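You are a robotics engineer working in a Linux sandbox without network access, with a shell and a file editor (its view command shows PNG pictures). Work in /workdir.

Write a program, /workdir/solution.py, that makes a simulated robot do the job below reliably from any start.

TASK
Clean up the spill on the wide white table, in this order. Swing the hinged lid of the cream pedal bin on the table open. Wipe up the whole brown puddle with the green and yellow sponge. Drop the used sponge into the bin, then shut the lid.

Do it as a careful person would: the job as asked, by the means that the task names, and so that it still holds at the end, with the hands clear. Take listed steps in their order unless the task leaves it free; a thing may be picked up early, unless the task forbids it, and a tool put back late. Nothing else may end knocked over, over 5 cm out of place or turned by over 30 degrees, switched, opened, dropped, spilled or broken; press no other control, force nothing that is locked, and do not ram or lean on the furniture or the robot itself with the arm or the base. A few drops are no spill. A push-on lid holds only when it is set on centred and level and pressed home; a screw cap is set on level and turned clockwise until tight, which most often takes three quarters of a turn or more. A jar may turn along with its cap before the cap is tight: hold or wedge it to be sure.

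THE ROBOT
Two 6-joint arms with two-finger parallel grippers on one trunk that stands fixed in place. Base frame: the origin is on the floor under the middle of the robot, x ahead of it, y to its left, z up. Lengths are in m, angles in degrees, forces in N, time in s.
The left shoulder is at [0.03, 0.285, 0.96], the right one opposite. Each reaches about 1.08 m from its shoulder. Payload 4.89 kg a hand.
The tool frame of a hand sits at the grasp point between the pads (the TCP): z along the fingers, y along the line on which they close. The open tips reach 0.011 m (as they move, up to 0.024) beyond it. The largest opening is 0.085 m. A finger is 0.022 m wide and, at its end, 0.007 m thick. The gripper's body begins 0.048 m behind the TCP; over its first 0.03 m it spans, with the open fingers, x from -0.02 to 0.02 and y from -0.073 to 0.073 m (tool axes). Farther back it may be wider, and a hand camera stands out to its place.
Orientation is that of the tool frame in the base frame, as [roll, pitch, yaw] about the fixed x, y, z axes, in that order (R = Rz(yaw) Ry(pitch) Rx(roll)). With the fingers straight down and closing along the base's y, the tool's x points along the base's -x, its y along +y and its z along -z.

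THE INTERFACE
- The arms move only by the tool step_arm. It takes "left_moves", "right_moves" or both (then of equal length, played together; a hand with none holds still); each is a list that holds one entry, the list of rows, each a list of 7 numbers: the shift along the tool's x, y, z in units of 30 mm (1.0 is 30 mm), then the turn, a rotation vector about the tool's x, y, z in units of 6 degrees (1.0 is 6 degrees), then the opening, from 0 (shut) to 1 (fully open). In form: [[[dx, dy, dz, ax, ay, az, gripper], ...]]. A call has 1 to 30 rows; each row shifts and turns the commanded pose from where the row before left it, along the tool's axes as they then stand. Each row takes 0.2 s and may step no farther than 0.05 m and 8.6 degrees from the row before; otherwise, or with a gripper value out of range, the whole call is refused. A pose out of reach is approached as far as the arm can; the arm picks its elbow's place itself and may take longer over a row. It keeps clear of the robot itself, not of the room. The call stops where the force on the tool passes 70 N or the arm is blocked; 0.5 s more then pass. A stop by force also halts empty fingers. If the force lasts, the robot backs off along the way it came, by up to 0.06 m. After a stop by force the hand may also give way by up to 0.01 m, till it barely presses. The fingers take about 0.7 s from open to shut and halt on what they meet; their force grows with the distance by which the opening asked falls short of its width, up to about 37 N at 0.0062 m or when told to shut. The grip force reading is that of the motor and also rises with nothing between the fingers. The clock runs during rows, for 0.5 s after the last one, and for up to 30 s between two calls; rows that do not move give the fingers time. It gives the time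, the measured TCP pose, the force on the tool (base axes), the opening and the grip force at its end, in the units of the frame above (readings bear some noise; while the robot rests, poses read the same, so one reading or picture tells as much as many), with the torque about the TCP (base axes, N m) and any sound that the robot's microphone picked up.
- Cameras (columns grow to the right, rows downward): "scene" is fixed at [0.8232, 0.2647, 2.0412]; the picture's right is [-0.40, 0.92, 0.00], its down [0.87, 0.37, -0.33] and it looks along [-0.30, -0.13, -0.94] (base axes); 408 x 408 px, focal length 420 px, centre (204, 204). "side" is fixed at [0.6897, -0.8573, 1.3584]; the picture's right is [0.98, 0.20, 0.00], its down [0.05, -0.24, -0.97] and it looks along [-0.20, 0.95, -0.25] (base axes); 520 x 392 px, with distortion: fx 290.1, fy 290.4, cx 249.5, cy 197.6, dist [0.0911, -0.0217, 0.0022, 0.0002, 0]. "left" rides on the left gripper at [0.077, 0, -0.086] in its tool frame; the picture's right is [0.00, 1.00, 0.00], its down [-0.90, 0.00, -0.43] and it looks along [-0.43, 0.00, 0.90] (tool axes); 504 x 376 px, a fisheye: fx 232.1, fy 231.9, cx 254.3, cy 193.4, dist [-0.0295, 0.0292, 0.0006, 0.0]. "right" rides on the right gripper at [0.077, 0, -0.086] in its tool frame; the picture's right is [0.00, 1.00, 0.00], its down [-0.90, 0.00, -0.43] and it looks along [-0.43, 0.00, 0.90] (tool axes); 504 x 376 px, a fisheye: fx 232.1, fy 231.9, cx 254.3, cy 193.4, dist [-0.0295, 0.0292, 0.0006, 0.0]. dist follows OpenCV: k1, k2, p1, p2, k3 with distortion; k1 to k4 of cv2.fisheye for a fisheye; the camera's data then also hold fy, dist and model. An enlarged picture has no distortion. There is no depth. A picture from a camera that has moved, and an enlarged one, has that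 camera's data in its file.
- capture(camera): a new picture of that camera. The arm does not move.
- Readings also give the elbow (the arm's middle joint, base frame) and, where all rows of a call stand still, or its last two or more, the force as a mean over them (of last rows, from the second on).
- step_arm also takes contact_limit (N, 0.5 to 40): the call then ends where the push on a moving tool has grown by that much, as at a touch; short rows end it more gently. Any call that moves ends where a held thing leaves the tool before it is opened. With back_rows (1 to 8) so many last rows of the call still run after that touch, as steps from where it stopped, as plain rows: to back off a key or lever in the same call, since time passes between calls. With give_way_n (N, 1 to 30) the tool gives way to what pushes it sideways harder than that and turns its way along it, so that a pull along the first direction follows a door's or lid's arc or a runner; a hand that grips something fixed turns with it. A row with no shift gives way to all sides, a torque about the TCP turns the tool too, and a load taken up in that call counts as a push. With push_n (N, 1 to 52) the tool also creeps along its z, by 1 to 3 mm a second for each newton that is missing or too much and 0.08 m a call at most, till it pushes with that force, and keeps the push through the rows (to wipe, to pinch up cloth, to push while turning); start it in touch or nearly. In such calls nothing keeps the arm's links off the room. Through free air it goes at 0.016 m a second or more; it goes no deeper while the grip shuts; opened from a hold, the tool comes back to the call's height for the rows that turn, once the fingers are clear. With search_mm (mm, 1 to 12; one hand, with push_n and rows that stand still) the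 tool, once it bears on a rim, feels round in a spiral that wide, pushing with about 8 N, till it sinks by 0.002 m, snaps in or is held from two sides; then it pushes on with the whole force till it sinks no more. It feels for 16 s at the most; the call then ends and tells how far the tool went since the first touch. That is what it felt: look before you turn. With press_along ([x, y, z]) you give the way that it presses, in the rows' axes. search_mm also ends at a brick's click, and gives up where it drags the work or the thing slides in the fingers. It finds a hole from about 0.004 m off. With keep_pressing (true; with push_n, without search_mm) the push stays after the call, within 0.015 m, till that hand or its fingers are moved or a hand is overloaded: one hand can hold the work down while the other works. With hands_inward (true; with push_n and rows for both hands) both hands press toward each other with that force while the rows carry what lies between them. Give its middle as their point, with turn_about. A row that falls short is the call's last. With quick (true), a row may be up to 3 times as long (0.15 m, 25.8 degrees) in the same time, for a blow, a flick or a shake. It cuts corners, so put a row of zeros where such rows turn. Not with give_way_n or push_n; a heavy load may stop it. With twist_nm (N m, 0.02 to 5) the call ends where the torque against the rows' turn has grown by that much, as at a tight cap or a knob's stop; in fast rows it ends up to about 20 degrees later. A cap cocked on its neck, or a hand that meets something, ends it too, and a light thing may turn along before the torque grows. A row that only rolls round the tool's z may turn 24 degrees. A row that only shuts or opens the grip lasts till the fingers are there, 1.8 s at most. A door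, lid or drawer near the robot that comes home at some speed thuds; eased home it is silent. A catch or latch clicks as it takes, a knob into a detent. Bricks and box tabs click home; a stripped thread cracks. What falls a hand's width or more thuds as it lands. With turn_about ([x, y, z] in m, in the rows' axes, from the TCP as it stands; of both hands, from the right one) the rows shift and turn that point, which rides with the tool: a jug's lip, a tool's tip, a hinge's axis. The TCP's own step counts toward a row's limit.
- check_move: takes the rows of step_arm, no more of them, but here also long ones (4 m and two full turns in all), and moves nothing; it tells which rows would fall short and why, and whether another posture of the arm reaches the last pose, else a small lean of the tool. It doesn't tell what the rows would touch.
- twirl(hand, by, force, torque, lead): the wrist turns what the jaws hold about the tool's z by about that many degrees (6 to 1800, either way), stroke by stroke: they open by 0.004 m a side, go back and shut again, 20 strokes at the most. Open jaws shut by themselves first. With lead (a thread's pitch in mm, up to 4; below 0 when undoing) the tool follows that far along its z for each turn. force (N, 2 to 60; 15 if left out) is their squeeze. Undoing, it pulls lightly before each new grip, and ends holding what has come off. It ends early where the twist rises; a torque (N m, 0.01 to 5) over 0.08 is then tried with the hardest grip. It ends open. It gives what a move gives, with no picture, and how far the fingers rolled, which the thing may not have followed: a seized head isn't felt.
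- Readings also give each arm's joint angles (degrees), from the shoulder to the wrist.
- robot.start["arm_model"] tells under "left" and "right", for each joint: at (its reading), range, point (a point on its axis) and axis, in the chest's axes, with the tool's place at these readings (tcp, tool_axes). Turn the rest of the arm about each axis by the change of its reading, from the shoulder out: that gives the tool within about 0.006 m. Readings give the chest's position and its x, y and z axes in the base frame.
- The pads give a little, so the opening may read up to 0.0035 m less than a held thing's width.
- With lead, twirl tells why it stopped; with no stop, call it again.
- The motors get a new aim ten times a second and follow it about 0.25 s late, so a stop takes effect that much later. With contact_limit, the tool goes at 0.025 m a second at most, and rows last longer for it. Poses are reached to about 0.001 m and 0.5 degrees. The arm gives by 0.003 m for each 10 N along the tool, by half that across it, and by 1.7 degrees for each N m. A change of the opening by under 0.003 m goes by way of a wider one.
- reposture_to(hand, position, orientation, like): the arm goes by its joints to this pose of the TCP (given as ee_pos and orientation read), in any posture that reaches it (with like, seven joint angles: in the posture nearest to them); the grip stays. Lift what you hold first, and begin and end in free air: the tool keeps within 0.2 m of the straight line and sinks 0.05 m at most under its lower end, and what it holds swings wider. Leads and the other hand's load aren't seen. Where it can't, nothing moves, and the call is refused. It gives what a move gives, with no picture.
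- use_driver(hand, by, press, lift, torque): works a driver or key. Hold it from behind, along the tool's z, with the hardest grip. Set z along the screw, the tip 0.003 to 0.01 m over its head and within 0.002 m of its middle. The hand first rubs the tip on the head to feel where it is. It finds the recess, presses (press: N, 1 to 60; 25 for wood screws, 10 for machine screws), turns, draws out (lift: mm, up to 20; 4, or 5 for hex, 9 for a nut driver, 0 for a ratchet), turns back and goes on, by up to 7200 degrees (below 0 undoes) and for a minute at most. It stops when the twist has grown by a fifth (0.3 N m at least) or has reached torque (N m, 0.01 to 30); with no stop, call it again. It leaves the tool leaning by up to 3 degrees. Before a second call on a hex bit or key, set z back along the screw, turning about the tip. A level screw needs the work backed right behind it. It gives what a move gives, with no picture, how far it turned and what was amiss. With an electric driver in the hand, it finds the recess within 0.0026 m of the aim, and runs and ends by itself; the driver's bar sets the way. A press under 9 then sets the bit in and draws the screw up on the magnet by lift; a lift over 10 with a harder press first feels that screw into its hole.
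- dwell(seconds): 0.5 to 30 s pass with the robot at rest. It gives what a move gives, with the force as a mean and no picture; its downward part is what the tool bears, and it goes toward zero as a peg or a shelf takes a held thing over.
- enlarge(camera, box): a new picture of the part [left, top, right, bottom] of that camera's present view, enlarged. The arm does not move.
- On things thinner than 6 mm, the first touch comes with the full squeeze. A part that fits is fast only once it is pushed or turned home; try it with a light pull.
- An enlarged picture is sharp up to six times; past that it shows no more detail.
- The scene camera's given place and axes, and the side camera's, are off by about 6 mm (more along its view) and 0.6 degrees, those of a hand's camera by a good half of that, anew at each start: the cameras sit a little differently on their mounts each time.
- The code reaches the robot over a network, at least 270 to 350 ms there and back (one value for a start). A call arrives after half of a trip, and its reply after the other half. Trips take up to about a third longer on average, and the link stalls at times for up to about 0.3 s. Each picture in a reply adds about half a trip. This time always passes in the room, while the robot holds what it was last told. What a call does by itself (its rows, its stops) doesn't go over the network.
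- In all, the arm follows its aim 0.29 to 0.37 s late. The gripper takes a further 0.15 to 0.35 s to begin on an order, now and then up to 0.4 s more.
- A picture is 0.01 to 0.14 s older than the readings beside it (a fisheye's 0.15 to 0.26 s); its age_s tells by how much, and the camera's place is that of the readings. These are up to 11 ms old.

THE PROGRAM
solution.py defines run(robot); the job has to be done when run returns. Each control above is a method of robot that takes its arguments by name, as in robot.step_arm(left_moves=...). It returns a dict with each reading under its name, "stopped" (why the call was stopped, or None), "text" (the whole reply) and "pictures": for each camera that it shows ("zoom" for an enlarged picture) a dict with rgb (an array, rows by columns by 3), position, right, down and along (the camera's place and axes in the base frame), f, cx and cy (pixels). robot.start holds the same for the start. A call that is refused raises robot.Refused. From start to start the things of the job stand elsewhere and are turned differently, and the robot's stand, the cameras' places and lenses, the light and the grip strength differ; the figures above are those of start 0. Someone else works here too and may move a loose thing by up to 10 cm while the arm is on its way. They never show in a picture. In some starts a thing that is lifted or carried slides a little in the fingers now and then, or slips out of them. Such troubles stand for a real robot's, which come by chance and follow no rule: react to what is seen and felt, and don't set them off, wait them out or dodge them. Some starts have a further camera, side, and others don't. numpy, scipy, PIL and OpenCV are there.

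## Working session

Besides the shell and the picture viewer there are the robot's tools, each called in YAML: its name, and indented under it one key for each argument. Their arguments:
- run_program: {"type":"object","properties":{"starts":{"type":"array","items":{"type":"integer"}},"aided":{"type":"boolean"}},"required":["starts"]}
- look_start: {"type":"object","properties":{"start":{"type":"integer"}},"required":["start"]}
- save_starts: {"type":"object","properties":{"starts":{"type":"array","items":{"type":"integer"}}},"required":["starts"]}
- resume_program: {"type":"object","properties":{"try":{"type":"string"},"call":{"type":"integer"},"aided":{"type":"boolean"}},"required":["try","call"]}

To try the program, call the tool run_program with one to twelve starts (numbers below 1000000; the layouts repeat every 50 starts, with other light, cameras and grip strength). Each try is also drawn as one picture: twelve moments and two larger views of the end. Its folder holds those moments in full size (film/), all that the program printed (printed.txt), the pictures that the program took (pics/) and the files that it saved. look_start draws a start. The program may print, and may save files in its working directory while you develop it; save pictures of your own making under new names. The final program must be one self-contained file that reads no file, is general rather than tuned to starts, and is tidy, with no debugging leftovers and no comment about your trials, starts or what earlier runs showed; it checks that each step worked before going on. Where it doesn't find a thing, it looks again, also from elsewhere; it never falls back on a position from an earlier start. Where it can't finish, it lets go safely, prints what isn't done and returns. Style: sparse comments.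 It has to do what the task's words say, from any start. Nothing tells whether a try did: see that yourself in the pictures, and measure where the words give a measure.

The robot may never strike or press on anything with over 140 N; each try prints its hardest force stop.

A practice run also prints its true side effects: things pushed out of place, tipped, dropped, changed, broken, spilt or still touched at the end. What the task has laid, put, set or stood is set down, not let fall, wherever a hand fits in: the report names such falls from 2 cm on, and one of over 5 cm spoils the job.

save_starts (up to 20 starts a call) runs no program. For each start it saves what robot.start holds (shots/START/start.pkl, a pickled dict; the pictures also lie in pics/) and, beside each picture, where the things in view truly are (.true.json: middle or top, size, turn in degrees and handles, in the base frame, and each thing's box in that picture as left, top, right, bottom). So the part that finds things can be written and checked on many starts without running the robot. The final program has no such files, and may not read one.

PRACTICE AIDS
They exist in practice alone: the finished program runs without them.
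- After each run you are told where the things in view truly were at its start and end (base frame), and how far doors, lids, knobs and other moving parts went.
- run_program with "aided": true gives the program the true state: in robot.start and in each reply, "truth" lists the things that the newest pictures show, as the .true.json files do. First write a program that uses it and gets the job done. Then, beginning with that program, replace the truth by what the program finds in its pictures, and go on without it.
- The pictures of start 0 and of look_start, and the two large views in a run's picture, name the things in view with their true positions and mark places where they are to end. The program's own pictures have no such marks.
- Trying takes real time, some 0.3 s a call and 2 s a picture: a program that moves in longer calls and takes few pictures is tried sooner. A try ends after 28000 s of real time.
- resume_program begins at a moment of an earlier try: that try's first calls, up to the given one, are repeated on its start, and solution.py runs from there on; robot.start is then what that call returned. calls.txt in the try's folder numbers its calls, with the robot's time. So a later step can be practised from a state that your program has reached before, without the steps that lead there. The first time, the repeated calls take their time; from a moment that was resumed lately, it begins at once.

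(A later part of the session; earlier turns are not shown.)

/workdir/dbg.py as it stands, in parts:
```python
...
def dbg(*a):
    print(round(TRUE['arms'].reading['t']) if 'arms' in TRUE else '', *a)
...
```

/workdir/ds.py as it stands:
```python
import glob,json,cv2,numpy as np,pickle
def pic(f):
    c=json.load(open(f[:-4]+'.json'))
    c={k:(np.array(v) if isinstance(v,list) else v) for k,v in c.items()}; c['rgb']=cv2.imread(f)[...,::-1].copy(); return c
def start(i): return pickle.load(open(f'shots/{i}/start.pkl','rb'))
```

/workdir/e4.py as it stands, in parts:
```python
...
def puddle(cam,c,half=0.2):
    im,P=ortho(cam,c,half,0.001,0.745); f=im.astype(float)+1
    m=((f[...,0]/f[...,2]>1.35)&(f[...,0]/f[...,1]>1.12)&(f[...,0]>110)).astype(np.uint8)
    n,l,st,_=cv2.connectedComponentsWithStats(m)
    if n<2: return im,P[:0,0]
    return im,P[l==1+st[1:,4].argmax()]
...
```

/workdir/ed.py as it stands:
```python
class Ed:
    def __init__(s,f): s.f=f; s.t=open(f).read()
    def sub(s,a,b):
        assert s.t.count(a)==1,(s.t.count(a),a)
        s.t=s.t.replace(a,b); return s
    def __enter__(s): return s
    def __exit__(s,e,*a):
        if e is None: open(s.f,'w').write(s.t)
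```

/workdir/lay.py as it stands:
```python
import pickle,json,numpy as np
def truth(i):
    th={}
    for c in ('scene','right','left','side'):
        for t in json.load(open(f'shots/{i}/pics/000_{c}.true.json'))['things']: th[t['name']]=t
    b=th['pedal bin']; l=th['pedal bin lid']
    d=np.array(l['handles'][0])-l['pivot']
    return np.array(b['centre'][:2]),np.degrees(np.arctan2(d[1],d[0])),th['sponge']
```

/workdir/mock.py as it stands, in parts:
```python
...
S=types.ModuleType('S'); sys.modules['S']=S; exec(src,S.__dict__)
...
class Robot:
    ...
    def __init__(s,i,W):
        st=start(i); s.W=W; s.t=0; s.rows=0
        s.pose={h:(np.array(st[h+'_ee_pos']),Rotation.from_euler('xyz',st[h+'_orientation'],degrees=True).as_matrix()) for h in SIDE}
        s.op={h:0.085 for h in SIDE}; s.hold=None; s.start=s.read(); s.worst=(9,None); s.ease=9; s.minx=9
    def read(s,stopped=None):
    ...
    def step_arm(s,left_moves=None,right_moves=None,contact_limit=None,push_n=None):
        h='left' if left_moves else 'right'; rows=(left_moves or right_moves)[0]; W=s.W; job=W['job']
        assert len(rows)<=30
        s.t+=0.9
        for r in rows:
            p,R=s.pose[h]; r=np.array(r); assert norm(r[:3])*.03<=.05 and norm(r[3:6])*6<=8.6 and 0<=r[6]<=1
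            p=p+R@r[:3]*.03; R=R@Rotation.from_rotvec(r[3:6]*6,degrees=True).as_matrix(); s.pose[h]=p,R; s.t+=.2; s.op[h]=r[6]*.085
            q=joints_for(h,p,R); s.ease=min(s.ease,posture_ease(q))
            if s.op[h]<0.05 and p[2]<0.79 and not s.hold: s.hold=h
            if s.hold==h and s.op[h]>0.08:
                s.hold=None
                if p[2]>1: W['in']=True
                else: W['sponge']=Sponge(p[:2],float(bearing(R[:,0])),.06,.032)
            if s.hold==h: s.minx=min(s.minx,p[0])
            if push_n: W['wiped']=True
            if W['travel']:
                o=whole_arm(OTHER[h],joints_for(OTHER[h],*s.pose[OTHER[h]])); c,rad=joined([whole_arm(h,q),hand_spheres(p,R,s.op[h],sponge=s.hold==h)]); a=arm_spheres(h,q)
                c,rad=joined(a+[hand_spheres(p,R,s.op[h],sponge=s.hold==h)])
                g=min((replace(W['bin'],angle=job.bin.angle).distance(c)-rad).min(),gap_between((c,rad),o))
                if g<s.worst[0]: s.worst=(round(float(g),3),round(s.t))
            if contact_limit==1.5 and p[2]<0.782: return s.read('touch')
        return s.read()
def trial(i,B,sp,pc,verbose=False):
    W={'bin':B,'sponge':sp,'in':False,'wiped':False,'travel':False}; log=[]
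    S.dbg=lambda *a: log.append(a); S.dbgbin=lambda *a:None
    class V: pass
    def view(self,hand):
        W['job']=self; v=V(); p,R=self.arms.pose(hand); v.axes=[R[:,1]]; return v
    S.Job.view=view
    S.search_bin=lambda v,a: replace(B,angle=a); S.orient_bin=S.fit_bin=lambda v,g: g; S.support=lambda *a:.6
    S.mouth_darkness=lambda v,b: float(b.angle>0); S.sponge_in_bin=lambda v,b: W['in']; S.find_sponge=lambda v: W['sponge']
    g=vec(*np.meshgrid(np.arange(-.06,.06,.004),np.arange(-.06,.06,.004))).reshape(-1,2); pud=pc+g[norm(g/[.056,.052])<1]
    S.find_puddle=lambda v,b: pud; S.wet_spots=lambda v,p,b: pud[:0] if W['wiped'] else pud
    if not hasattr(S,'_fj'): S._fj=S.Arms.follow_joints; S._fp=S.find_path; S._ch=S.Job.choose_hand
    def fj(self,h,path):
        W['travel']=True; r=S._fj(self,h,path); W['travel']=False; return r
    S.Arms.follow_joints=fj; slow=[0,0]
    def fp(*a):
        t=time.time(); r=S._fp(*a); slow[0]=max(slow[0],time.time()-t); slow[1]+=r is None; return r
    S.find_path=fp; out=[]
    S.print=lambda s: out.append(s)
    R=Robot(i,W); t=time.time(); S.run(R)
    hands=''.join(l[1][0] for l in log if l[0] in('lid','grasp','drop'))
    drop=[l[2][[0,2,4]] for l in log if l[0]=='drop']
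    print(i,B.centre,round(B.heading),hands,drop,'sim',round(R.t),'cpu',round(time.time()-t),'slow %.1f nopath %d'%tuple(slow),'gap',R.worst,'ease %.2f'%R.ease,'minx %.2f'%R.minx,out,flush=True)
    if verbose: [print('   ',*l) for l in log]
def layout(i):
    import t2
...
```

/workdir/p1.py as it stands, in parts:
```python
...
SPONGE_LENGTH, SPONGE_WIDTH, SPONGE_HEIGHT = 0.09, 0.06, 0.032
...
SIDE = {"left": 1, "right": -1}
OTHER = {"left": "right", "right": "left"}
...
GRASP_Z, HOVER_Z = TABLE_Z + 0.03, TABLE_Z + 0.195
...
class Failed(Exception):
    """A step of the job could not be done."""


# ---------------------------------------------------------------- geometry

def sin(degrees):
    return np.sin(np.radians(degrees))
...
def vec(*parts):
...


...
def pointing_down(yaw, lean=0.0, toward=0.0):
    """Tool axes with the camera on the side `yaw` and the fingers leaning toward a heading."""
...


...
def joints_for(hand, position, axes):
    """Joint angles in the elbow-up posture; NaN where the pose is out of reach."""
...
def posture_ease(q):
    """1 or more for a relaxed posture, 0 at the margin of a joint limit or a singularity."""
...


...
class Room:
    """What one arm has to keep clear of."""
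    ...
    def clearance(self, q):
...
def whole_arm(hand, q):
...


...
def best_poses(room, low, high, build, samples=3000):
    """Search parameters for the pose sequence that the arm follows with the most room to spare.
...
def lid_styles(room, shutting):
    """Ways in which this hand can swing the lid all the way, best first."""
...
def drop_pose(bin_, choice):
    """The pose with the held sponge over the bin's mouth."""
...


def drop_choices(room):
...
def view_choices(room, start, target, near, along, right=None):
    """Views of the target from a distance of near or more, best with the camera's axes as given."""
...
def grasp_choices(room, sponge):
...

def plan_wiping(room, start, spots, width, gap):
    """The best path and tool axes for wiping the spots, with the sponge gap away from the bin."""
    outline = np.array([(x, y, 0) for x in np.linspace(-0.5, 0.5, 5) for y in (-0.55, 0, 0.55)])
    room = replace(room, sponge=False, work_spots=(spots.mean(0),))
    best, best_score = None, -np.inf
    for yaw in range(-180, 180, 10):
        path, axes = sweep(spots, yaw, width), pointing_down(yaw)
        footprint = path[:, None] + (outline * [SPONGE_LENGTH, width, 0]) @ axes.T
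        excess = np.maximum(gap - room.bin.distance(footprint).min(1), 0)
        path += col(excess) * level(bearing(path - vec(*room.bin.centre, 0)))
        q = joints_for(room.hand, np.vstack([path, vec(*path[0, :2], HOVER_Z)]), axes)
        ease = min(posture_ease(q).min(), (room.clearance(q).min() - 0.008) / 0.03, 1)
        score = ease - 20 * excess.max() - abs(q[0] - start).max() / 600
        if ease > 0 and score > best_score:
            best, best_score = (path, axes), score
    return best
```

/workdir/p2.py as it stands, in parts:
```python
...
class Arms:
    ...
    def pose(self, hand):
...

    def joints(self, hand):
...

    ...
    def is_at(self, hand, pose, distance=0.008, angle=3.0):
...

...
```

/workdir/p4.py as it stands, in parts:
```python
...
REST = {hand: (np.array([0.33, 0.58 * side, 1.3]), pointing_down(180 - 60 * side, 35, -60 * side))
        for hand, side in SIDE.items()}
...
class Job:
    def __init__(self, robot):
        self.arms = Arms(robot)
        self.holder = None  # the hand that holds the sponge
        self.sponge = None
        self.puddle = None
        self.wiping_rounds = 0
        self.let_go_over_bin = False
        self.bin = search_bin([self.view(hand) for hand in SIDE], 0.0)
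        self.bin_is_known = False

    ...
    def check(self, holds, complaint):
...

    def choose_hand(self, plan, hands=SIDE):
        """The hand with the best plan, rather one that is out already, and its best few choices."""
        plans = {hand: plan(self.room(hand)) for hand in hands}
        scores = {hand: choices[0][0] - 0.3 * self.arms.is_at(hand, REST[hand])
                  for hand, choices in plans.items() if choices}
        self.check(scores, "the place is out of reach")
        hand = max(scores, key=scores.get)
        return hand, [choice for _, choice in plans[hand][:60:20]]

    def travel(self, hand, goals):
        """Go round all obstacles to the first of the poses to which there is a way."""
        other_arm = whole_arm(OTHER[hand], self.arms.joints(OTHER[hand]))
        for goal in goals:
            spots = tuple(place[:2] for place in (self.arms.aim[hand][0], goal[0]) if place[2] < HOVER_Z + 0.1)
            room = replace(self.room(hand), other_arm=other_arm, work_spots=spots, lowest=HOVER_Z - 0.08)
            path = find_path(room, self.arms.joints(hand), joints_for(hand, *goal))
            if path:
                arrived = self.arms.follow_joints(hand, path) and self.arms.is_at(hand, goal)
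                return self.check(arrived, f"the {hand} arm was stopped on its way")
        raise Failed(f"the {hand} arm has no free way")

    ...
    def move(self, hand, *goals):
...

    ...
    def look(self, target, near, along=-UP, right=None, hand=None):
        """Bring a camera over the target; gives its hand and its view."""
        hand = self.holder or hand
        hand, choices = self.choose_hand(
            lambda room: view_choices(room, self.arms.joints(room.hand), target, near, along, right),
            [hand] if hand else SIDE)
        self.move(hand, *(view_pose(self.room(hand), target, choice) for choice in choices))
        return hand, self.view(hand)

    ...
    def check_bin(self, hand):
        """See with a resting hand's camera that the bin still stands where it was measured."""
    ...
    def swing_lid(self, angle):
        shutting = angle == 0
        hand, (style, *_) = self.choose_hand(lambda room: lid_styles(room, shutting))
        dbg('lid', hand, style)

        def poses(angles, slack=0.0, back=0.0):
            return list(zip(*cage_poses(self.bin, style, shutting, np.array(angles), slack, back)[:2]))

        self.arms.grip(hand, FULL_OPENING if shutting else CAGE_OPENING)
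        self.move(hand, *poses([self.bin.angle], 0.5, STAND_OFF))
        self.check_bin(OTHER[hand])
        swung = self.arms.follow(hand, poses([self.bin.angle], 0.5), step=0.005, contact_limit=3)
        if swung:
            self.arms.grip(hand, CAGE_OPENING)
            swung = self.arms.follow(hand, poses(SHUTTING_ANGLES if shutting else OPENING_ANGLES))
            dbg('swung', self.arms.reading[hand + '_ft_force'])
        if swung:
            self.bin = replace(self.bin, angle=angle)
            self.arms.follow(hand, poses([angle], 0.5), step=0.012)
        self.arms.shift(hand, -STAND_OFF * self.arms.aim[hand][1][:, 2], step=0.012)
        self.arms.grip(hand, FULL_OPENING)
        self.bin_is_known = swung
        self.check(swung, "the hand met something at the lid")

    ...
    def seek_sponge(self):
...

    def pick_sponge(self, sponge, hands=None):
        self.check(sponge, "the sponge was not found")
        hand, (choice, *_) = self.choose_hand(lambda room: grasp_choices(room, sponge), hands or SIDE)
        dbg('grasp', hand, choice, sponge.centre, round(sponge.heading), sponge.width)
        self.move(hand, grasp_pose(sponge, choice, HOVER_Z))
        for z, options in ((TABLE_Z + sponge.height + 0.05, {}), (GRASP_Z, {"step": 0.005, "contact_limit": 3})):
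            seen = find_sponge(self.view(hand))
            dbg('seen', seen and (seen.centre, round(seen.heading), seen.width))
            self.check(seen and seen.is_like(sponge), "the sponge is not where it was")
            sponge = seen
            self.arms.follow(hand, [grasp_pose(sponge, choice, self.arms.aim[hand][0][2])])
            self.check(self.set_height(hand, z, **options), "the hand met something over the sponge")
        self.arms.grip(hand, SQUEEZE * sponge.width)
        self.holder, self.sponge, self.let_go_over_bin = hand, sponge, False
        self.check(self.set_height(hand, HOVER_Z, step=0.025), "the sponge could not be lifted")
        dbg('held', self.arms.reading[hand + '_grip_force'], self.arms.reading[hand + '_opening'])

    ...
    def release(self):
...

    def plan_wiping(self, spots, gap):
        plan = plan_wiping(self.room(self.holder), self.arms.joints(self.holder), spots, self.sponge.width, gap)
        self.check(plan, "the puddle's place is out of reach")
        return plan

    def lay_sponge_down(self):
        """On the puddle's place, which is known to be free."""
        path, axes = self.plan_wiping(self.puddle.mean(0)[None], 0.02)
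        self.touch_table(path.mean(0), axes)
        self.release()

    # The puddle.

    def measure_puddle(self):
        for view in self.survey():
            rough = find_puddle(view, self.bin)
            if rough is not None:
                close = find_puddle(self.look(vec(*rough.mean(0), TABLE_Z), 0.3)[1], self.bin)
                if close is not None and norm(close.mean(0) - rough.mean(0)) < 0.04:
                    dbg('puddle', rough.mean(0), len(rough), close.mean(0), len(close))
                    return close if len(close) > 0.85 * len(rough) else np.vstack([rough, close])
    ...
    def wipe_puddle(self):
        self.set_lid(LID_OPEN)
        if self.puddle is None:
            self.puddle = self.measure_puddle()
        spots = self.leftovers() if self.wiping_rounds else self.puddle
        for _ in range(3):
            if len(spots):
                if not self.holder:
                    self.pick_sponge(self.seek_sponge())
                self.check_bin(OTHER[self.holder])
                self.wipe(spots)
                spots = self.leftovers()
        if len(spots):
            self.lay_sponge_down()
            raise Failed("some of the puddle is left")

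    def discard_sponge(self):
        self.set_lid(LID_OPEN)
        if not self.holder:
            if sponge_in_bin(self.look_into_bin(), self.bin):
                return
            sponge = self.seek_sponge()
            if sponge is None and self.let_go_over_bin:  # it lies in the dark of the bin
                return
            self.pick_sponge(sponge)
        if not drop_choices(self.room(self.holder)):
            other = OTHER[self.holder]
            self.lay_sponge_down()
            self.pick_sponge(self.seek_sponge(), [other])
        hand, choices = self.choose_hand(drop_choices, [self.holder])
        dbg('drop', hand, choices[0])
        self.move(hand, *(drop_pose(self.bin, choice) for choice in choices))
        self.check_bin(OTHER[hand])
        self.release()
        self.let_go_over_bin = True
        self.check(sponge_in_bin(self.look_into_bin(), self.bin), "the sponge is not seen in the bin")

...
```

```bash
cd /workdir; cat /tmp/bash_jobs.1000/406744409e45/rc 2>/dev/null; cat v/a.txt v/b.txt | sort -n | cut -c1-260; ps aux | grep mock | head
```

```text
0
0 [0.655 0.165] 111 lrrl [array([ 0.   ,  0.066, 18.142])] sim 162 cpu 24 slow 0.5 nopath 0 gap (0.024, 80) ease 0.47 minx 0.56 ['All done.']
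1 [0.619 0.186] -91 rrrr [array([0.   , 0.   , 8.203])] sim 152 cpu 23 slow 0.5 nopath 0 gap (0.03, 55) ease 0.91 minx 0.62 ['All done.']
2 [0.621 0.269] 118 lrrl [array([ 0.001,  0.039, 40.968])] sim 158 cpu 23 slow 0.4 nopath 0 gap (0.03, 27) ease 0.34 minx 0.57 ['All done.']
3 [0.657 0.206] -79 rrrr [array([ 0.   ,  0.   , 15.385])] sim 190 cpu 24 slow 0.6 nopath 0 gap (0.03, 54) ease 0.78 minx 0.55 ['All done.']
4 [0.638 0.373] -157 lrrl [array([ 0.   ,  0.013, 49.268])] sim 167 cpu 24 slow 0.5 nopath 0 gap (0.03, 27) ease 0.71 minx 0.64 ['All done.']
5 [0.616 0.348] -74 lrrl [array([ 0.   ,  0.002, 38.825])] sim 175 cpu 24 slow 0.6 nopath 0 gap (0.024, 28) ease 0.53 minx 0.52 ['All done.']
6 [0.632 0.234] 82 lrrl [array([ 0.029,  0.088, 21.67 ])] sim 158 cpu 23 slow 0.6 nopath 0 gap (0.03, 112) ease 0.26 minx 0.55 ['All done.']
7 [0.679 0.197] 82 lrrl [array([ 0.015,  0.09 , 22.292])] sim 165 cpu 24 slow 0.6 nopath 0 gap (0.03, 158) ease 0.41 minx 0.61 ['All done.']
8 [0.61 0.42] -88 lrrl [array([ 0.   ,  0.026, 51.957])] sim 174 cpu 26 slow 0.7 nopath 0 gap (0.03, 133) ease 0.24 minx 0.61 ['All done.']
9 [0.61  0.451] 90 lrrrrrrrrr [array([ 0.005,  0.005, 60.499]), array([ 0.005,  0.005, 60.499]), array([ 0.005,  0.005, 60.499]), array([ 0.005,  0.005, 60.499]), array([ 0.005,  0.005, 60.499]), array([ 0.005,  0.005, 60.499]), array([ 0.005,  0.005, 60.499])
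10 [0.645 0.162] 148 rrrr [array([ 0.   , -0.   ,  8.116])] sim 169 cpu 24 slow 0.5 nopath 0 gap (0.011, 94) ease 0.52 minx 0.59 ['All done.']
11 [0.64  0.379] -72 lrrl [array([ 0.   ,  0.02 , 48.028])] sim 169 cpu 24 slow 0.6 nopath 0 gap (0.024, 29) ease 0.62 minx 0.63 ['All done.']
12 [0.631 0.217] -82 rrrr [array([ 0.   ,  0.   , 13.751])] sim 167 cpu 25 slow 0.4 nopath 0 gap (0.03, 55) ease 0.87 minx 0.63 ['All done.']
13 [0.616 0.266] -87 lrrl [array([ 0.   , -0.   , 18.825])] sim 166 cpu 23 slow 0.6 nopath 0 gap (0.028, 30) ease 0.44 minx 0.61 ['All done.']
14 [0.627 0.197] -131 lrrl [array([ 0.  ,  0.  , 10.57])] sim 165 cpu 25 slow 0.5 nopath 0 gap (0.03, 106) ease 0.99 minx 0.62 ['All done.']
15 [0.611 0.327] 8 lrrl [array([ 0.   ,  0.001, 37.881])] sim 160 cpu 22 slow 0.5 nopath 0 gap (0.03, 46) ease 0.45 minx 0.61 ['All done.']
16 [0.626 0.268] -31 rrrr [array([ 0.   , -0.   , 20.339])] sim 183 cpu 23 slow 0.4 nopath 0 gap (0.03, 64) ease 0.84 minx 0.62 ['All done.']
17 [0.59  0.316] -78 rl [] sim 83 cpu 12 slow 0.3 nopath 0 gap (0.03, 68) ease 0.55 minx 0.54 ["While wiping up the puddle: the puddle's place is out of reach.", "While wiping up the puddle: the puddle's place is out of reach.", "While wiping up the puddle: th
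18 [0.621 0.356] -89 lrrl [array([ 0.   ,  0.002, 39.337])] sim 175 cpu 25 slow 0.6 nopath 0 gap (0.03, 135) ease 0.84 minx 0.61 ['All done.']
19 [0.612 0.336] 42 lrrl [array([ 0.   ,  0.026, 59.938])] sim 169 cpu 23 slow 1.2 nopath 0 gap (0.03, 27) ease 0.32 minx 0.61 ['All done.']
20 [0.652 0.188] 94 lrrl [array([ 0.007,  0.09 , 21.575])] sim 169 cpu 24 slow 0.6 nopath 0 gap (0.03, 115) ease 0.52 minx 0.56 ['All done.']
21 [0.706 0.305] 92 lrrl [array([ 0.043,  0.059, 52.384])] sim 165 cpu 22 slow 0.4 nopath 0 gap (0.03, 31) ease 0.38 minx 0.58 ['All done.']
22 [0.656 0.374] -78 lrrl [array([ 0.   ,  0.015, 51.974])] sim 171 cpu 26 slow 0.7 nopath 0 gap (0.03, 29) ease 0.36 minx 0.61 ['All done.']
23 [0.617 0.401] -105 lrrl [array([ 0.   ,  0.023, 47.201])] sim 173 cpu 23 slow 0.5 nopath 0 gap (0.03, 29) ease 0.41 minx 0.55 ['All done.']
24 [0.622 0.159] -49 rrrr [array([ 0.   , -0.   ,  4.938])] sim 158 cpu 21 slow 0.4 nopath 0 gap (0.03, 53) ease 0.87 minx 0.50 ['All done.']
25 [0.599 0.242] 16 lrrl [array([ 0.   ,  0.006, 39.162])] sim 154 cpu 22 slow 0.3 nopath 0 gap (0.03, 29) ease 0.41 minx 0.61 ['All done.']
26 [0.621 0.236] 40 lrrl [array([ 0.006,  0.027, 59.65 ])] sim 153 cpu 22 slow 0.5 nopath 0 gap (0.03, 26) ease 0.66 minx 0.63 ['All done.']
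27 [0.63  0.106] -84 rrrr [array([0., 0., 0.])] sim 157 cpu 22 slow 0.4 nopath 0 gap (0.03, 56) ease 0.80 minx 0.61 ['All done.']
28 [0.627 0.368] -123 lrrl [array([ 0.   ,  0.015, 41.165])] sim 172 cpu 23 slow 0.5 nopath 0 gap (0.03, 56) ease 0.65 minx 0.62 ['All done.']
29 [0.65  0.188] 163 rrrr [array([ 0.   , -0.   , 12.141])] sim 160 cpu 23 slow 0.4 nopath 0 gap (0.03, 144) ease 0.77 minx 0.61 ['All done.']
30 [0.692 0.351] 177 lrrl [array([ 0.   ,  0.024, 52.588])] sim 172 cpu 21 slow 0.5 nopath 0 gap (0.03, 28) ease -0.25 minx 0.61 ['All done.']
31 [0.69  0.305] -95 lrrl [array([ 0.   ,  0.01 , 44.798])] sim 171 cpu 23 slow 0.5 nopath 0 gap (0.03, 133) ease 0.57 minx 0.60 ['All done.']
32 [0.779 0.375] -89 lrrl [array([ 0.043,  0.061, 61.254])] sim 177 cpu 22 slow 0.5 nopath 0 gap (0.03, 28) ease 0.63 minx 0.59 ['All done.']
33 [0.607 0.249] 59 lrr [array([ 0.017,  0.039, 60.5  ])] sim 112 cpu 92 slow 5.8 nopath 11 gap (0.024, 110) ease 0.17 minx 0.61 ['While dropping the sponge into the bin: the right arm has no free way.', 'While dropping the sponge into the bin: the right arm h
34 [0.609 0.484] 87 lrrrrrrrrr [array([ 0.045,  0.007, 59.762]), array([ 0.045,  0.007, 59.762]), array([ 0.045,  0.007, 59.762]), array([ 0.045,  0.007, 59.762]), array([ 0.045,  0.007, 59.762]), array([ 0.045,  0.007, 59.762]), array([ 0.045,  0.007, 59.762]
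35 [0.597 0.23 ] -107 lrrl [array([ 0.   ,  0.   , 11.493])] sim 166 cpu 21 slow 0.7 nopath 0 gap (0.031, 152) ease 0.73 minx 0.51 ['All done.']
36 [0.606 0.167] -104 lrrr [array([0.   , 0.   , 4.054])] sim 164 cpu 24 slow 0.7 nopath 0 gap (0.029, 52) ease 0.68 minx 0.58 ['All done.']
37 [0.655 0.374] -171 lrrl [array([ 0.   ,  0.014, 47.848])] sim 168 cpu 22 slow 0.5 nopath 0 gap (0.03, 46) ease 0.20 minx 0.59 ['All done.']
38 [0.623 0.168] 62 lrrl [array([0.038, 0.09 , 6.29 ])] sim 161 cpu 22 slow 0.6 nopath 0 gap (0.025, 110) ease 0.52 minx 0.56 ['All done.']
39 [0.619 0.209] 34 lrrl [array([ 0.008,  0.034, 54.472])] sim 151 cpu 22 slow 0.3 nopath 0 gap (0.031, 144) ease 0.57 minx 0.61 ['All done.']
agent     2786  0.0  0.0   4320  2688 ?        S    08:02   0:00 grep mock
```

```bash
cd /workdir && grep -E "^(9|33|34) " v/a.txt v/b.txt | sed 's/\[array.*sim/ sim/' | cut -c1-600; python3 - <<'E'
from mock import *
for i in (9,34,33,38,6,7,21,32,8,20):
    B,sp,pc=layout(i); B=replace(B,angle=90.)
    o=str(i)
    for h in SIDE:
        room=Room(h,B,whole_arm(OTHER[h],joints_for(OTHER[h],*REST[OTHER[h]])),0.042,True)
        c=drop_choices(room)
        if c:
            q=joints_for(h,*drop_pose(B,c[0][1])); o+=f' | {h} {c[0][0]:.2f} n{len(c)} ease {posture_ease(q):.2f} gap {room.clearance(q):.3f} q {q.round()}'
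        else: o+=' | '+h+' none'
    print(o)
E
```

```text
v/a.txt:34 [0.609 0.484] 87 lrrrrrrrrr  sim 114 cpu 69 slow 4.2 nopath 8 gap (0.031, 50) ease 0.58 minx 0.61 ['While dropping the sponge into the bin: the right arm has no free way.', 'While dropping the sponge into the bin: the right arm has no free way.', 'While dropping the sponge into the bin: the right arm has no free way.', 'While dropping the sponge into the bin: the right arm has no free way.', 'While dropping the sponge into the bin: the right arm has no free way.', 'While dropping the sponge into the bin: the right arm has no free way.', 'While dropping the sponge into the bin: the r
v/b.txt:9 [0.61  0.451] 90 lrrrrrrrrr  sim 117 cpu 161 slow 5.4 nopath 24 gap (0.03, 43) ease 0.64 minx 0.62 ['While dropping the sponge into the bin: the right arm has no free way.', 'While dropping the sponge into the bin: the right arm has no free way.', 'While dropping the sponge into the bin: the right arm has no free way.', 'While dropping the sponge into the bin: the right arm has no free way.', 'While dropping the sponge into the bin: the right arm has no free way.', 'While dropping the sponge into the bin: the right arm has no free way.', 'While dropping the sponge into the bin: the r
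v/b.txt:33 [0.607 0.249] 59 lrr  sim 112 cpu 92 slow 5.8 nopath 11 gap (0.024, 110) ease 0.17 minx 0.61 ['While dropping the sponge into the bin: the right arm has no free way.', 'While dropping the sponge into the bin: the right arm has no free way.', 'While dropping the sponge into the bin: the right arm has no free way.', 'While dropping the sponge into the bin: the right arm has no free way.', 'While dropping the sponge into the bin: the right arm has no free way.', 'While dropping the sponge into the bin: the right arm has no free way.', 'While dropping the sponge into the bin: the right 
9 | left 1.00 n18912 ease 3.06 gap 0.052 q [-17.   6.  89.  95.  90. -42.] | right 0.10 n1643 ease 0.39 gap 0.019 q [  57.   67.   22.  145.  117. -159.]
34 | left 1.00 n18778 ease 3.06 gap 0.038 q [-21.   6.  88.  95.  90. -37.] | right -0.41 n18 ease 0.29 gap 0.013 q [ 59.  67.  19. 144. 110.  19.]
33 | left 0.99 n18659 ease 2.90 gap 0.038 q [  3.   9.  84.  93.  88. -82.] | right 0.06 n2177 ease 0.52 gap 0.024 q [25. 54. 25. 63. 31. 93.]
38 | left 1.00 n18768 ease 2.62 gap 0.054 q [12. 15. 78. 93. 90. -0.] | right -0.01 n7075 ease 0.58 gap 0.025 q [ 38.  41.  27.  73.  92. 141.]
6 | left 1.00 n18913 ease 2.73 gap 0.059 q [  5.  13.  80.  93.  90. -19.] | right 0.30 n7589 ease 0.89 gap 0.034 q [ 42.  40.  35.  97.  94. 153.]
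7 | left 1.00 n18900 ease 2.31 gap 0.059 q [  8.  21.  70.  91.  90. -60.] | right 0.33 n8062 ease 0.79 gap 0.032 q [ 37.  42.  32.  96.  94. 152.]
21 | left 1.00 n18951 ease 2.32 gap 0.059 q [ -2.  21.  70.  91.  90. -84.] | right 0.28 n4334 ease 1.47 gap 0.037 q [ 46.  45.  49. 146. 101.  -0.]
32 | left 0.93 n16853 ease 2.75 gap 0.038 q [-10.  18.  81. 118.  83. -20.] | right 0.26 n7220 ease 1.01 gap 0.038 q [ 39.  55.  37. 153.  84.  -6.]
8 | left 0.95 n17061 ease 2.73 gap 0.038 q [-18.  -2. 101. 110.  81. 116.] | right 0.75 n10263 ease 1.01 gap 0.050 q [ 42.  54.  37. 137.  63. 144.]
20 | left 1.00 n19001 ease 2.48 gap 0.059 q [  9.  18.  74.  92.  90. -76.] | right 0.58 n10881 ease 1.06 gap 0.037 q [ 36.  38.  38.  98.  89. 147.]
```

```bash
cd /workdir && python3 - <<'E'
from ed import Ed
with Ed('p1.py') as e:
    e.sub('''    """The best path and tool axes for wiping the spots, with the sponge gap away from the bin."""''','''    """Paths with their tool axes that wipe the spots, best first; the sponge stays gap away from the bin."""''')
    e.sub("def plan_wiping(room, start, spots, width, gap):","def wiping_choices(room, start, spots, width, gap):")
    e.sub("    best, best_score = None, -np.inf\n    for yaw in","    choices = []\n    for yaw in")
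    e.sub('''        score = ease - 20 * excess.max() - abs(q[0] - start).max() / 600
        if ease > 0 and score > best_score:
            best, best_score = (path, axes), score
    return best
''','''        if ease > 0:
            choices.append((ease - 20 * excess.max() - abs(q[0] - start).max() / 600, (path, axes)))
    return sorted(choices, key=lambda choice: -choice[0])
''')
with Ed('p4.py') as e:
    e.sub('''    def choose_hand(self, plan, hands=SIDE):
        """The hand with the best plan, rather one that is out already, and its best few choices."""
        plans = {hand: plan(self.room(hand)) for hand in hands}
        scores = {hand: choices[0][0] - 0.3 * self.arms.is_at(hand, REST[hand])
                  for hand, choices in plans.items() if choices}
        self.check(scores, "the place is out of reach")
        hand = max(scores, key=scores.get)
        return hand, [choice for _, choice in plans[hand][:60:20]]
''','''    def rank_hands(self, plan, hands=SIDE):
        """The hands that have a plan, each with its best few choices; the better hand first."""
        plans = {hand: choices for hand in hands if (choices := plan(self.room(hand)))}
        self.check(plans, "the place is out of reach")
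        order = sorted(plans, key=lambda hand: 0.2 * self.arms.is_at(hand, REST[hand]) - plans[hand][0][0])
        return [(hand, [choice for _, choice in plans[hand][:60:20]]) for hand in order]
''')
    e.sub('''        hand, choices = self.choose_hand(
            lambda room: view_choices(room, self.arms.joints(room.hand), target, near, along, right),
            [hand] if hand else SIDE)
''','''        hand, choices = self.rank_hands(
            lambda room: view_choices(room, self.arms.joints(room.hand), target, near, along, right),
            [hand] if hand else SIDE)[0]
''')
    e.sub("self.choose_hand(lambda room: lid_styles(room, shutting))","self.rank_hands(lambda room: lid_styles(room, shutting))[0]")
    e.sub('''    def pick_sponge(self, sponge, hands=None):
        self.check(sponge, "the sponge was not found")
        hand, (choice, *_) = self.choose_hand(lambda room: grasp_choices(room, sponge), hands or SIDE)
''','''    def pick_sponge(self, sponge, purpose):
        """Take the sponge with the hand that is best for the purpose, of those that reach it."""
        self.check(sponge, "the sponge was not found")
        grasps = dict(self.rank_hands(lambda room: grasp_choices(room, sponge)))
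        hand = self.rank_hands(purpose, grasps)[0][0]
        choice = grasps[hand][0]
''')
    e.sub('''    def plan_wiping(self, spots, gap):
        plan = plan_wiping(self.room(self.holder), self.arms.joints(self.holder), spots, self.sponge.width, gap)
        self.check(plan, "the puddle's place is out of reach")
        return plan

    def lay_sponge_down(self):
        """On the puddle's place, which is known to be free."""
        path, axes = self.plan_wiping(self.puddle.mean(0)[None], 0.02)
''','''    def wiping_plan(self, spots, gap):
        return lambda room: wiping_choices(room, self.arms.joints(room.hand), spots, self.sponge_width, gap)

    def lay_sponge_down(self):
        """On the puddle's place, which is known to be free."""
        path, axes = self.rank_hands(self.wiping_plan(self.puddle.mean(0)[None], 0.03), [self.holder])[0][1][0]
''')
    e.sub("        self.sponge = None\n","        self.sponge_width = SPONGE_WIDTH\n")
    e.sub("self.holder, self.sponge, self.let_go_over_bin = hand, sponge, False","self.holder, self.sponge_width, self.let_go_over_bin = hand, sponge.width, False")
    e.sub('''        hand = self.holder
        path, axes = self.plan_wiping(spots, 0.002 - 0.005 * min(self.wiping_rounds, 3))
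''','''        plan = self.wiping_plan(spots, 0.002 - 0.005 * min(self.wiping_rounds, 3))
        if not self.holder:
            self.pick_sponge(self.seek_sponge(), plan)
        hand, ((path, axes), *_) = self.rank_hands(plan, [self.holder])[0]
        self.check_bin(OTHER[hand])
''')
    e.sub('''                if not self.holder:
                    self.pick_sponge(self.seek_sponge())
                self.check_bin(OTHER[self.holder])
''','')
    e.sub('''            self.pick_sponge(sponge)
        if not drop_choices(self.room(self.holder)):
            other = OTHER[self.holder]
            self.lay_sponge_down()
            self.pick_sponge(self.seek_sponge(), [other])
        hand, choices = self.choose_hand(drop_choices, [self.holder])
        dbg('drop', hand, choices[0])
        self.move(hand, *(drop_pose(self.bin, choice) for choice in choices))
        self.check_bin(OTHER[hand])
        self.release()
''','''            self.pick_sponge(sponge, drop_choices)
        if not self.carry_to_bin(least_score=0.2):
            self.lay_sponge_down()  # for the other hand to take
            self.pick_sponge(self.seek_sponge(), drop_choices)
            self.check(self.carry_to_bin(least_score=-np.inf), "the bin's mouth is out of reach")
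        self.check_bin(OTHER[self.holder])
        self.release()
''')
    e.sub('''    # The puddle.
''','''    def carry_to_bin(self, least_score):
        """Bring the sponge over the mouth; False if this hand has no good way there."""
        choices = drop_choices(self.room(self.holder))
        dbg('drop', self.holder, choices and choices[0][1], choices and choices[0][0])
        try:
            self.move(self.holder, *(drop_pose(self.bin, choice)
                                     for score, choice in choices[:60:20] if score > least_score))
        except NoWay:
            return False
        return True

    # The puddle.
''')
    e.sub('''raise Failed(f"the {hand} arm has no free way")''','''raise NoWay(f"the {hand} arm has no free way")''')
with Ed('p1.py') as e:
    e.sub('''    """A step of the job could not be done."""
''','''    """A step of the job could not be done."""


class NoWay(Failed):
    """An arm has no free way to a pose."""
''')
with Ed('mock.py') as e:
    e.sub("; S._ch=S.Job.choose_hand","")
    e.sub("s.ease=min(s.ease,posture_ease(q))","s.ease=min(s.ease,(round(float(posture_ease(q)),2),round(s.t),h[0],tuple(q.round().astype(int).tolist())))")
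    e.sub("s.ease=9;","s.ease=(9,);")
    e.sub("'ease %.2f'%R.ease","R.ease")
    e.sub("drop=[l[2][[0,2,4]] for l in log if l[0]=='drop']","drop=[round(float(l[3]),2) if len(l[2]) else None for l in log if l[0]=='drop']")
    e.sub("S.dbg=lambda *a: log.append(a)","S.dbg=lambda *a: log.append(a+(round(W['job'].arms.reading['t']),))")
E
export OMP_NUM_THREADS=1 OPENBLAS_NUM_THREADS=1; (python3 mock.py "(9,17,30,38)" > v/a.txt 2>&1 &  python3 mock.py "(33,34,10)" v > v/b.txt 2>&1; wait); cat v/a.txt v/b.txt | cut -c1-260
```

```text
9 [0.61  0.451] 90 lrrlll [0.1, 1.0] sim 180 cpu 26 slow 0.5 nopath 0 gap (0.03, 43) (0.61, 166, 'l', (-59, 13, 94, 46, 27, -64)) minx 0.61 ['All done.']
17 [0.59  0.316] -78 rrrl [0.92] sim 192 cpu 20 slow 0.5 nopath 0 gap (0.029, 135) (0.53, 162, 'l', (-26, -32, 116, 151, 75, 160)) minx 0.54 ['All done.']
30 [0.692 0.351] 177 lrrl [0.75] sim 172 cpu 21 slow 0.6 nopath 0 gap (0.03, 28) (-0.25, 1, 'r', (28, 24, 6, 29, 89, 25)) minx 0.61 ['All done.']
38 [0.623 0.168] 62 lrrrrl [-0.01, -0.01] sim 182 cpu 24 slow 0.6 nopath 0 gap (0.021, 104) (0.56, 135, 'r', (39, 32, 26, 74, 75, 104)) minx 0.58 ['All done.']
33 [0.607 0.249] 59 lrrrr [0.06, 0.06] sim 132 cpu 94 slow 6.2 nopath 11 gap (0.024, 130) (0.17, 1, 'r', (27, 18, 16, 34, 89, 24)) minx 0.61 ['While dropping the sponge into the bin: the right arm has no free way.', 'While dropping the sponge into the bin: the
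    darkness 0.0 15
    lid left [-19.121 -19.287   2.41    1.123   0.084  -0.884] 23
    swung 0 38
    darkness 1.0 46
    puddle [ 0.66  -0.075] 565 [ 0.66  -0.075] 565 57
    grasp right [38.66   0.    32.132] [ 0.633 -0.358] -141 0.06 57
    seen (array([ 0.633, -0.358]), -141, 0.06) 67
    seen (array([ 0.633, -0.358]), -141, 0.06) 69
    held 6 0.041999999999999996 77
    touch True [ 0.611 -0.1    0.78 ] 84
    wiped True 37 [ 0.611 -0.1    0.78 ] 6 102
    wet 0 105
    drop right [  0.017 -35.48    0.039 102.958  60.5   124.384] 0.06325572583823774 105
    touch True [ 0.66  -0.075  0.78 ] 111
    grasp right [80.     0.    32.132] [ 0.66  -0.075] 80 0.06 114
    seen (array([ 0.66 , -0.075]), 80, 0.06) 115
    seen (array([ 0.66 , -0.075]), 80, 0.06) 118
    held 6 0.041999999999999996 126
    drop right [  0.017 -35.48    0.039 102.958  60.5   124.384] 0.06325572583823774 126
34 [0.609 0.484] 87 llll [1.0] sim 133 cpu 18 slow 0.4 nopath 0 gap (0.028, 126) (0.56, 120, 'l', (-61, 14, 94, 52, 26, -58)) minx 0.61 ['All done.']
    darkness 0.0 13
    lid left [-42.096 -49.793  15.583   0.716  -0.158  -0.629] 21
    swung 0 36
    darkness 1.0 44
    puddle [ 0.658 -0.028] 565 [ 0.658 -0.028] 565 51
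    grasp left [216.87   17.371 -50.862] [ 0.657 -0.308] -143 0.06 51
    seen (array([ 0.657, -0.308]), -143, 0.06) 54
    seen (array([ 0.657, -0.308]), -143, 0.06) 57
    held 6 0.041999999999999996 64
    touch True [ 0.704 -0.053  0.78 ] 72
    wiped True 31 [ 0.704 -0.053  0.78 ] 6 85
    wet 0 89
    drop left [   0.    -187.57    -0.     164.212    0.106  -31.144] 0.9995140951746967 89
    darkness 1.0 101
    lid left [-41.933 -39.779  14.909  -1.747   0.219  -0.852] 101
    swung 0 121
    darkness 0.0 129
10 [0.645 0.162] 148 rrrr [0.97] sim 181 cpu 20 slow 0.4 nopath 0 gap (0.011, 101) (0.52, 1, 'r', (24, 13, 25, 37, 89, 22)) minx 0.59 ['All done.']
    darkness 0.0 15
    lid right [-61.052 -62.837   0.     -0.509  -1.386  -0.725] 23
    swung 0 50
    darkness 1.0 64
    puddle [ 0.655 -0.076] 565 [ 0.655 -0.076] 565 68
    grasp right [ 33.69    0.    -93.738] [ 0.595 -0.413] -146 0.06 68
    seen (array([ 0.595, -0.413]), -146, 0.06) 83
    seen (array([ 0.595, -0.413]), -146, 0.06) 86
    held 6 0.041999999999999996 94
    touch True [ 0.709 -0.078  0.78 ] 106
    wiped True 34 [ 0.709 -0.078  0.78 ] 6 121
    wet 0 127
    drop right [   0.      72.543   -0.    -201.364    8.116   47.033] 0.9724769221613742 127
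    darkness 1.0 138
    lid right [-61.971 -60.862   0.209   0.452   1.195  -0.513] 138
    swung 0 159
    darkness 0.0 176
```

```bash
cd /workdir && cat > t9.py <<'E'
from mock import *
def room(h,B,**k): return Room(h,B,whole_arm(OTHER[h],joints_for(OTHER[h],*REST[OTHER[h]])),**k)
for i in (33,38,9,34,6,7,21,32):
    B,sp,pc=layout(i); B=replace(B,angle=90.); print(i,B.centre,round(B.heading),pc)
    for x in (0.53,0.6,0.67):
        o=''
        for y in (0.1,0,-0.1,-0.2,-0.3):
            yaw=np.arange(0,360,15.); R=pointing_down(yaw); e={}
            for h in SIDE:
                q=joints_for(h,vec(x,y,np.array([[GRASP_Z],[HOVER_Z]])),R)
                e[h]=np.minimum(posture_ease(q),(room(h,B,work_spots=(np.array([x,y]),)).clearance(q)-0.008)/0.03).min(0)
            l=np.maximum(e['left'],np.roll(e['left'],12))
            o+=' %5.1f'%np.minimum(l,e['right']).max()
        print('   ',x,o)
def drops(room,top):
    def build(choice):
        position, axes = drop_pose(room.bin, choice[:, None])
        cost = 8 * choice[:, 0] + 3 * abs(choice[:, 2]) + choice[:, 4] / 300
        return position, axes, (0.45 - abs(axes[:, 0, 2, 1])) / 0.25, cost
    return best_poses(replace(room, sponge=True), [0, -270, -0.02, -270, 0, -180], [0.045, 270, top, 270, 80, 180], build, 20000)
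for i in (33,38,9,34,6,7,21,32):
    B,sp,pc=layout(i); B=replace(B,angle=90.); r=room('right',B); c=drops(r,0.25); q=joints_for('right',*drop_pose(B,c[0][1])); print(i,round(c[0][0],2),c[0][1],r.clearance(q),posture_ease(q))
E
python3 t9.py
```

```text
33 [0.607 0.249] 59 [ 0.66  -0.075]
    0.53   -2.2  -2.1  -1.2   0.8   0.9
    0.6   -2.3  -2.2  -2.1  -0.2 -33.6
    0.67   -2.0  -1.9  -2.4  -1.0 -33.6
38 [0.623 0.168] 62 [ 0.659 -0.083]
    0.53   -2.0  -2.2  -2.4  -1.0   0.6
    0.6   -2.3  -2.0  -2.3  -2.1 -33.6
    0.67   -2.3  -2.3  -2.2  -2.6 -33.6
9 [0.61  0.451] 90 [ 0.659 -0.072]
    0.53   -0.9   1.6   1.6   1.6   0.9
    0.6   -1.2   1.1   1.6   1.4 -33.6
    0.67   -1.5   0.5   1.5   0.7 -33.6
34 [0.609 0.484] 87 [ 0.658 -0.028]
    0.53    0.4   1.6   1.6   1.6   0.9
    0.6   -0.1   1.6   1.6   1.4 -33.6
    0.67   -0.3   1.5   1.5   0.7 -33.6
6 [0.632 0.234] 82 [ 0.665 -0.076]
    0.53   -2.0  -2.1  -1.6   0.2   0.9
    0.6   -2.4  -2.3  -2.2  -0.7 -33.6
    0.67   -2.2  -2.2  -2.6  -1.6 -33.6
7 [0.679 0.197] 82 [ 0.663 -0.08 ]
    0.53   -1.5  -0.8  -1.9   0.4   0.9
    0.6   -2.0  -2.1  -2.4  -0.7 -33.6
    0.67   -2.3  -2.1  -2.4  -1.7 -33.6
21 [0.706 0.305] 92 [ 0.66  -0.078]
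    0.53    0.8   0.4   1.1   1.6   0.9
    0.6   -1.0  -1.6   0.5   1.4 -33.6
    0.67   -1.9  -2.4  -0.5   0.7 -33.6
32 [0.779 0.375] -89 [ 0.675 -0.021]
    0.53    1.6   1.6   1.6   1.6   0.9
    0.6    1.6   1.6   1.6   1.4 -33.6
    0.67    0.1   1.6   1.5   0.7 -33.6
33 0.07 [  0.001 -86.371   0.143  21.173  34.201   9.8  ] 0.02713828646914311 0.625164604727685
38 0.4 [  0.001 -36.348   0.13   69.953  19.971  27.407] 0.03374192688968221 0.8628743461669498
9 0.08 [   0.01  -197.708    0.014   21.759   63.807   24.207] 0.020606545026886355 0.4395625842076736
34 -0.43 [  0.036 151.381   0.019  23.282  69.707  34.183] 0.012381569437679003 0.16532402378377442
6 0.33 [   0.002 -145.083    0.111 -160.972   29.232   18.244] 0.031256856331432284 0.8295283665004163
7 0.39 [   0.002   74.711    0.121 -160.178   33.239   15.85 ] 0.03442275784533429 0.9360669260911564
21 0.31 [   0.041  157.761    0.069 -144.149   44.59    31.765] 0.0379789568830129 1.074605515237069
32 0.26 [   0.043 -134.326    0.063  219.331   62.08    50.649] 0.03803721613398174 1.025243785326215
```

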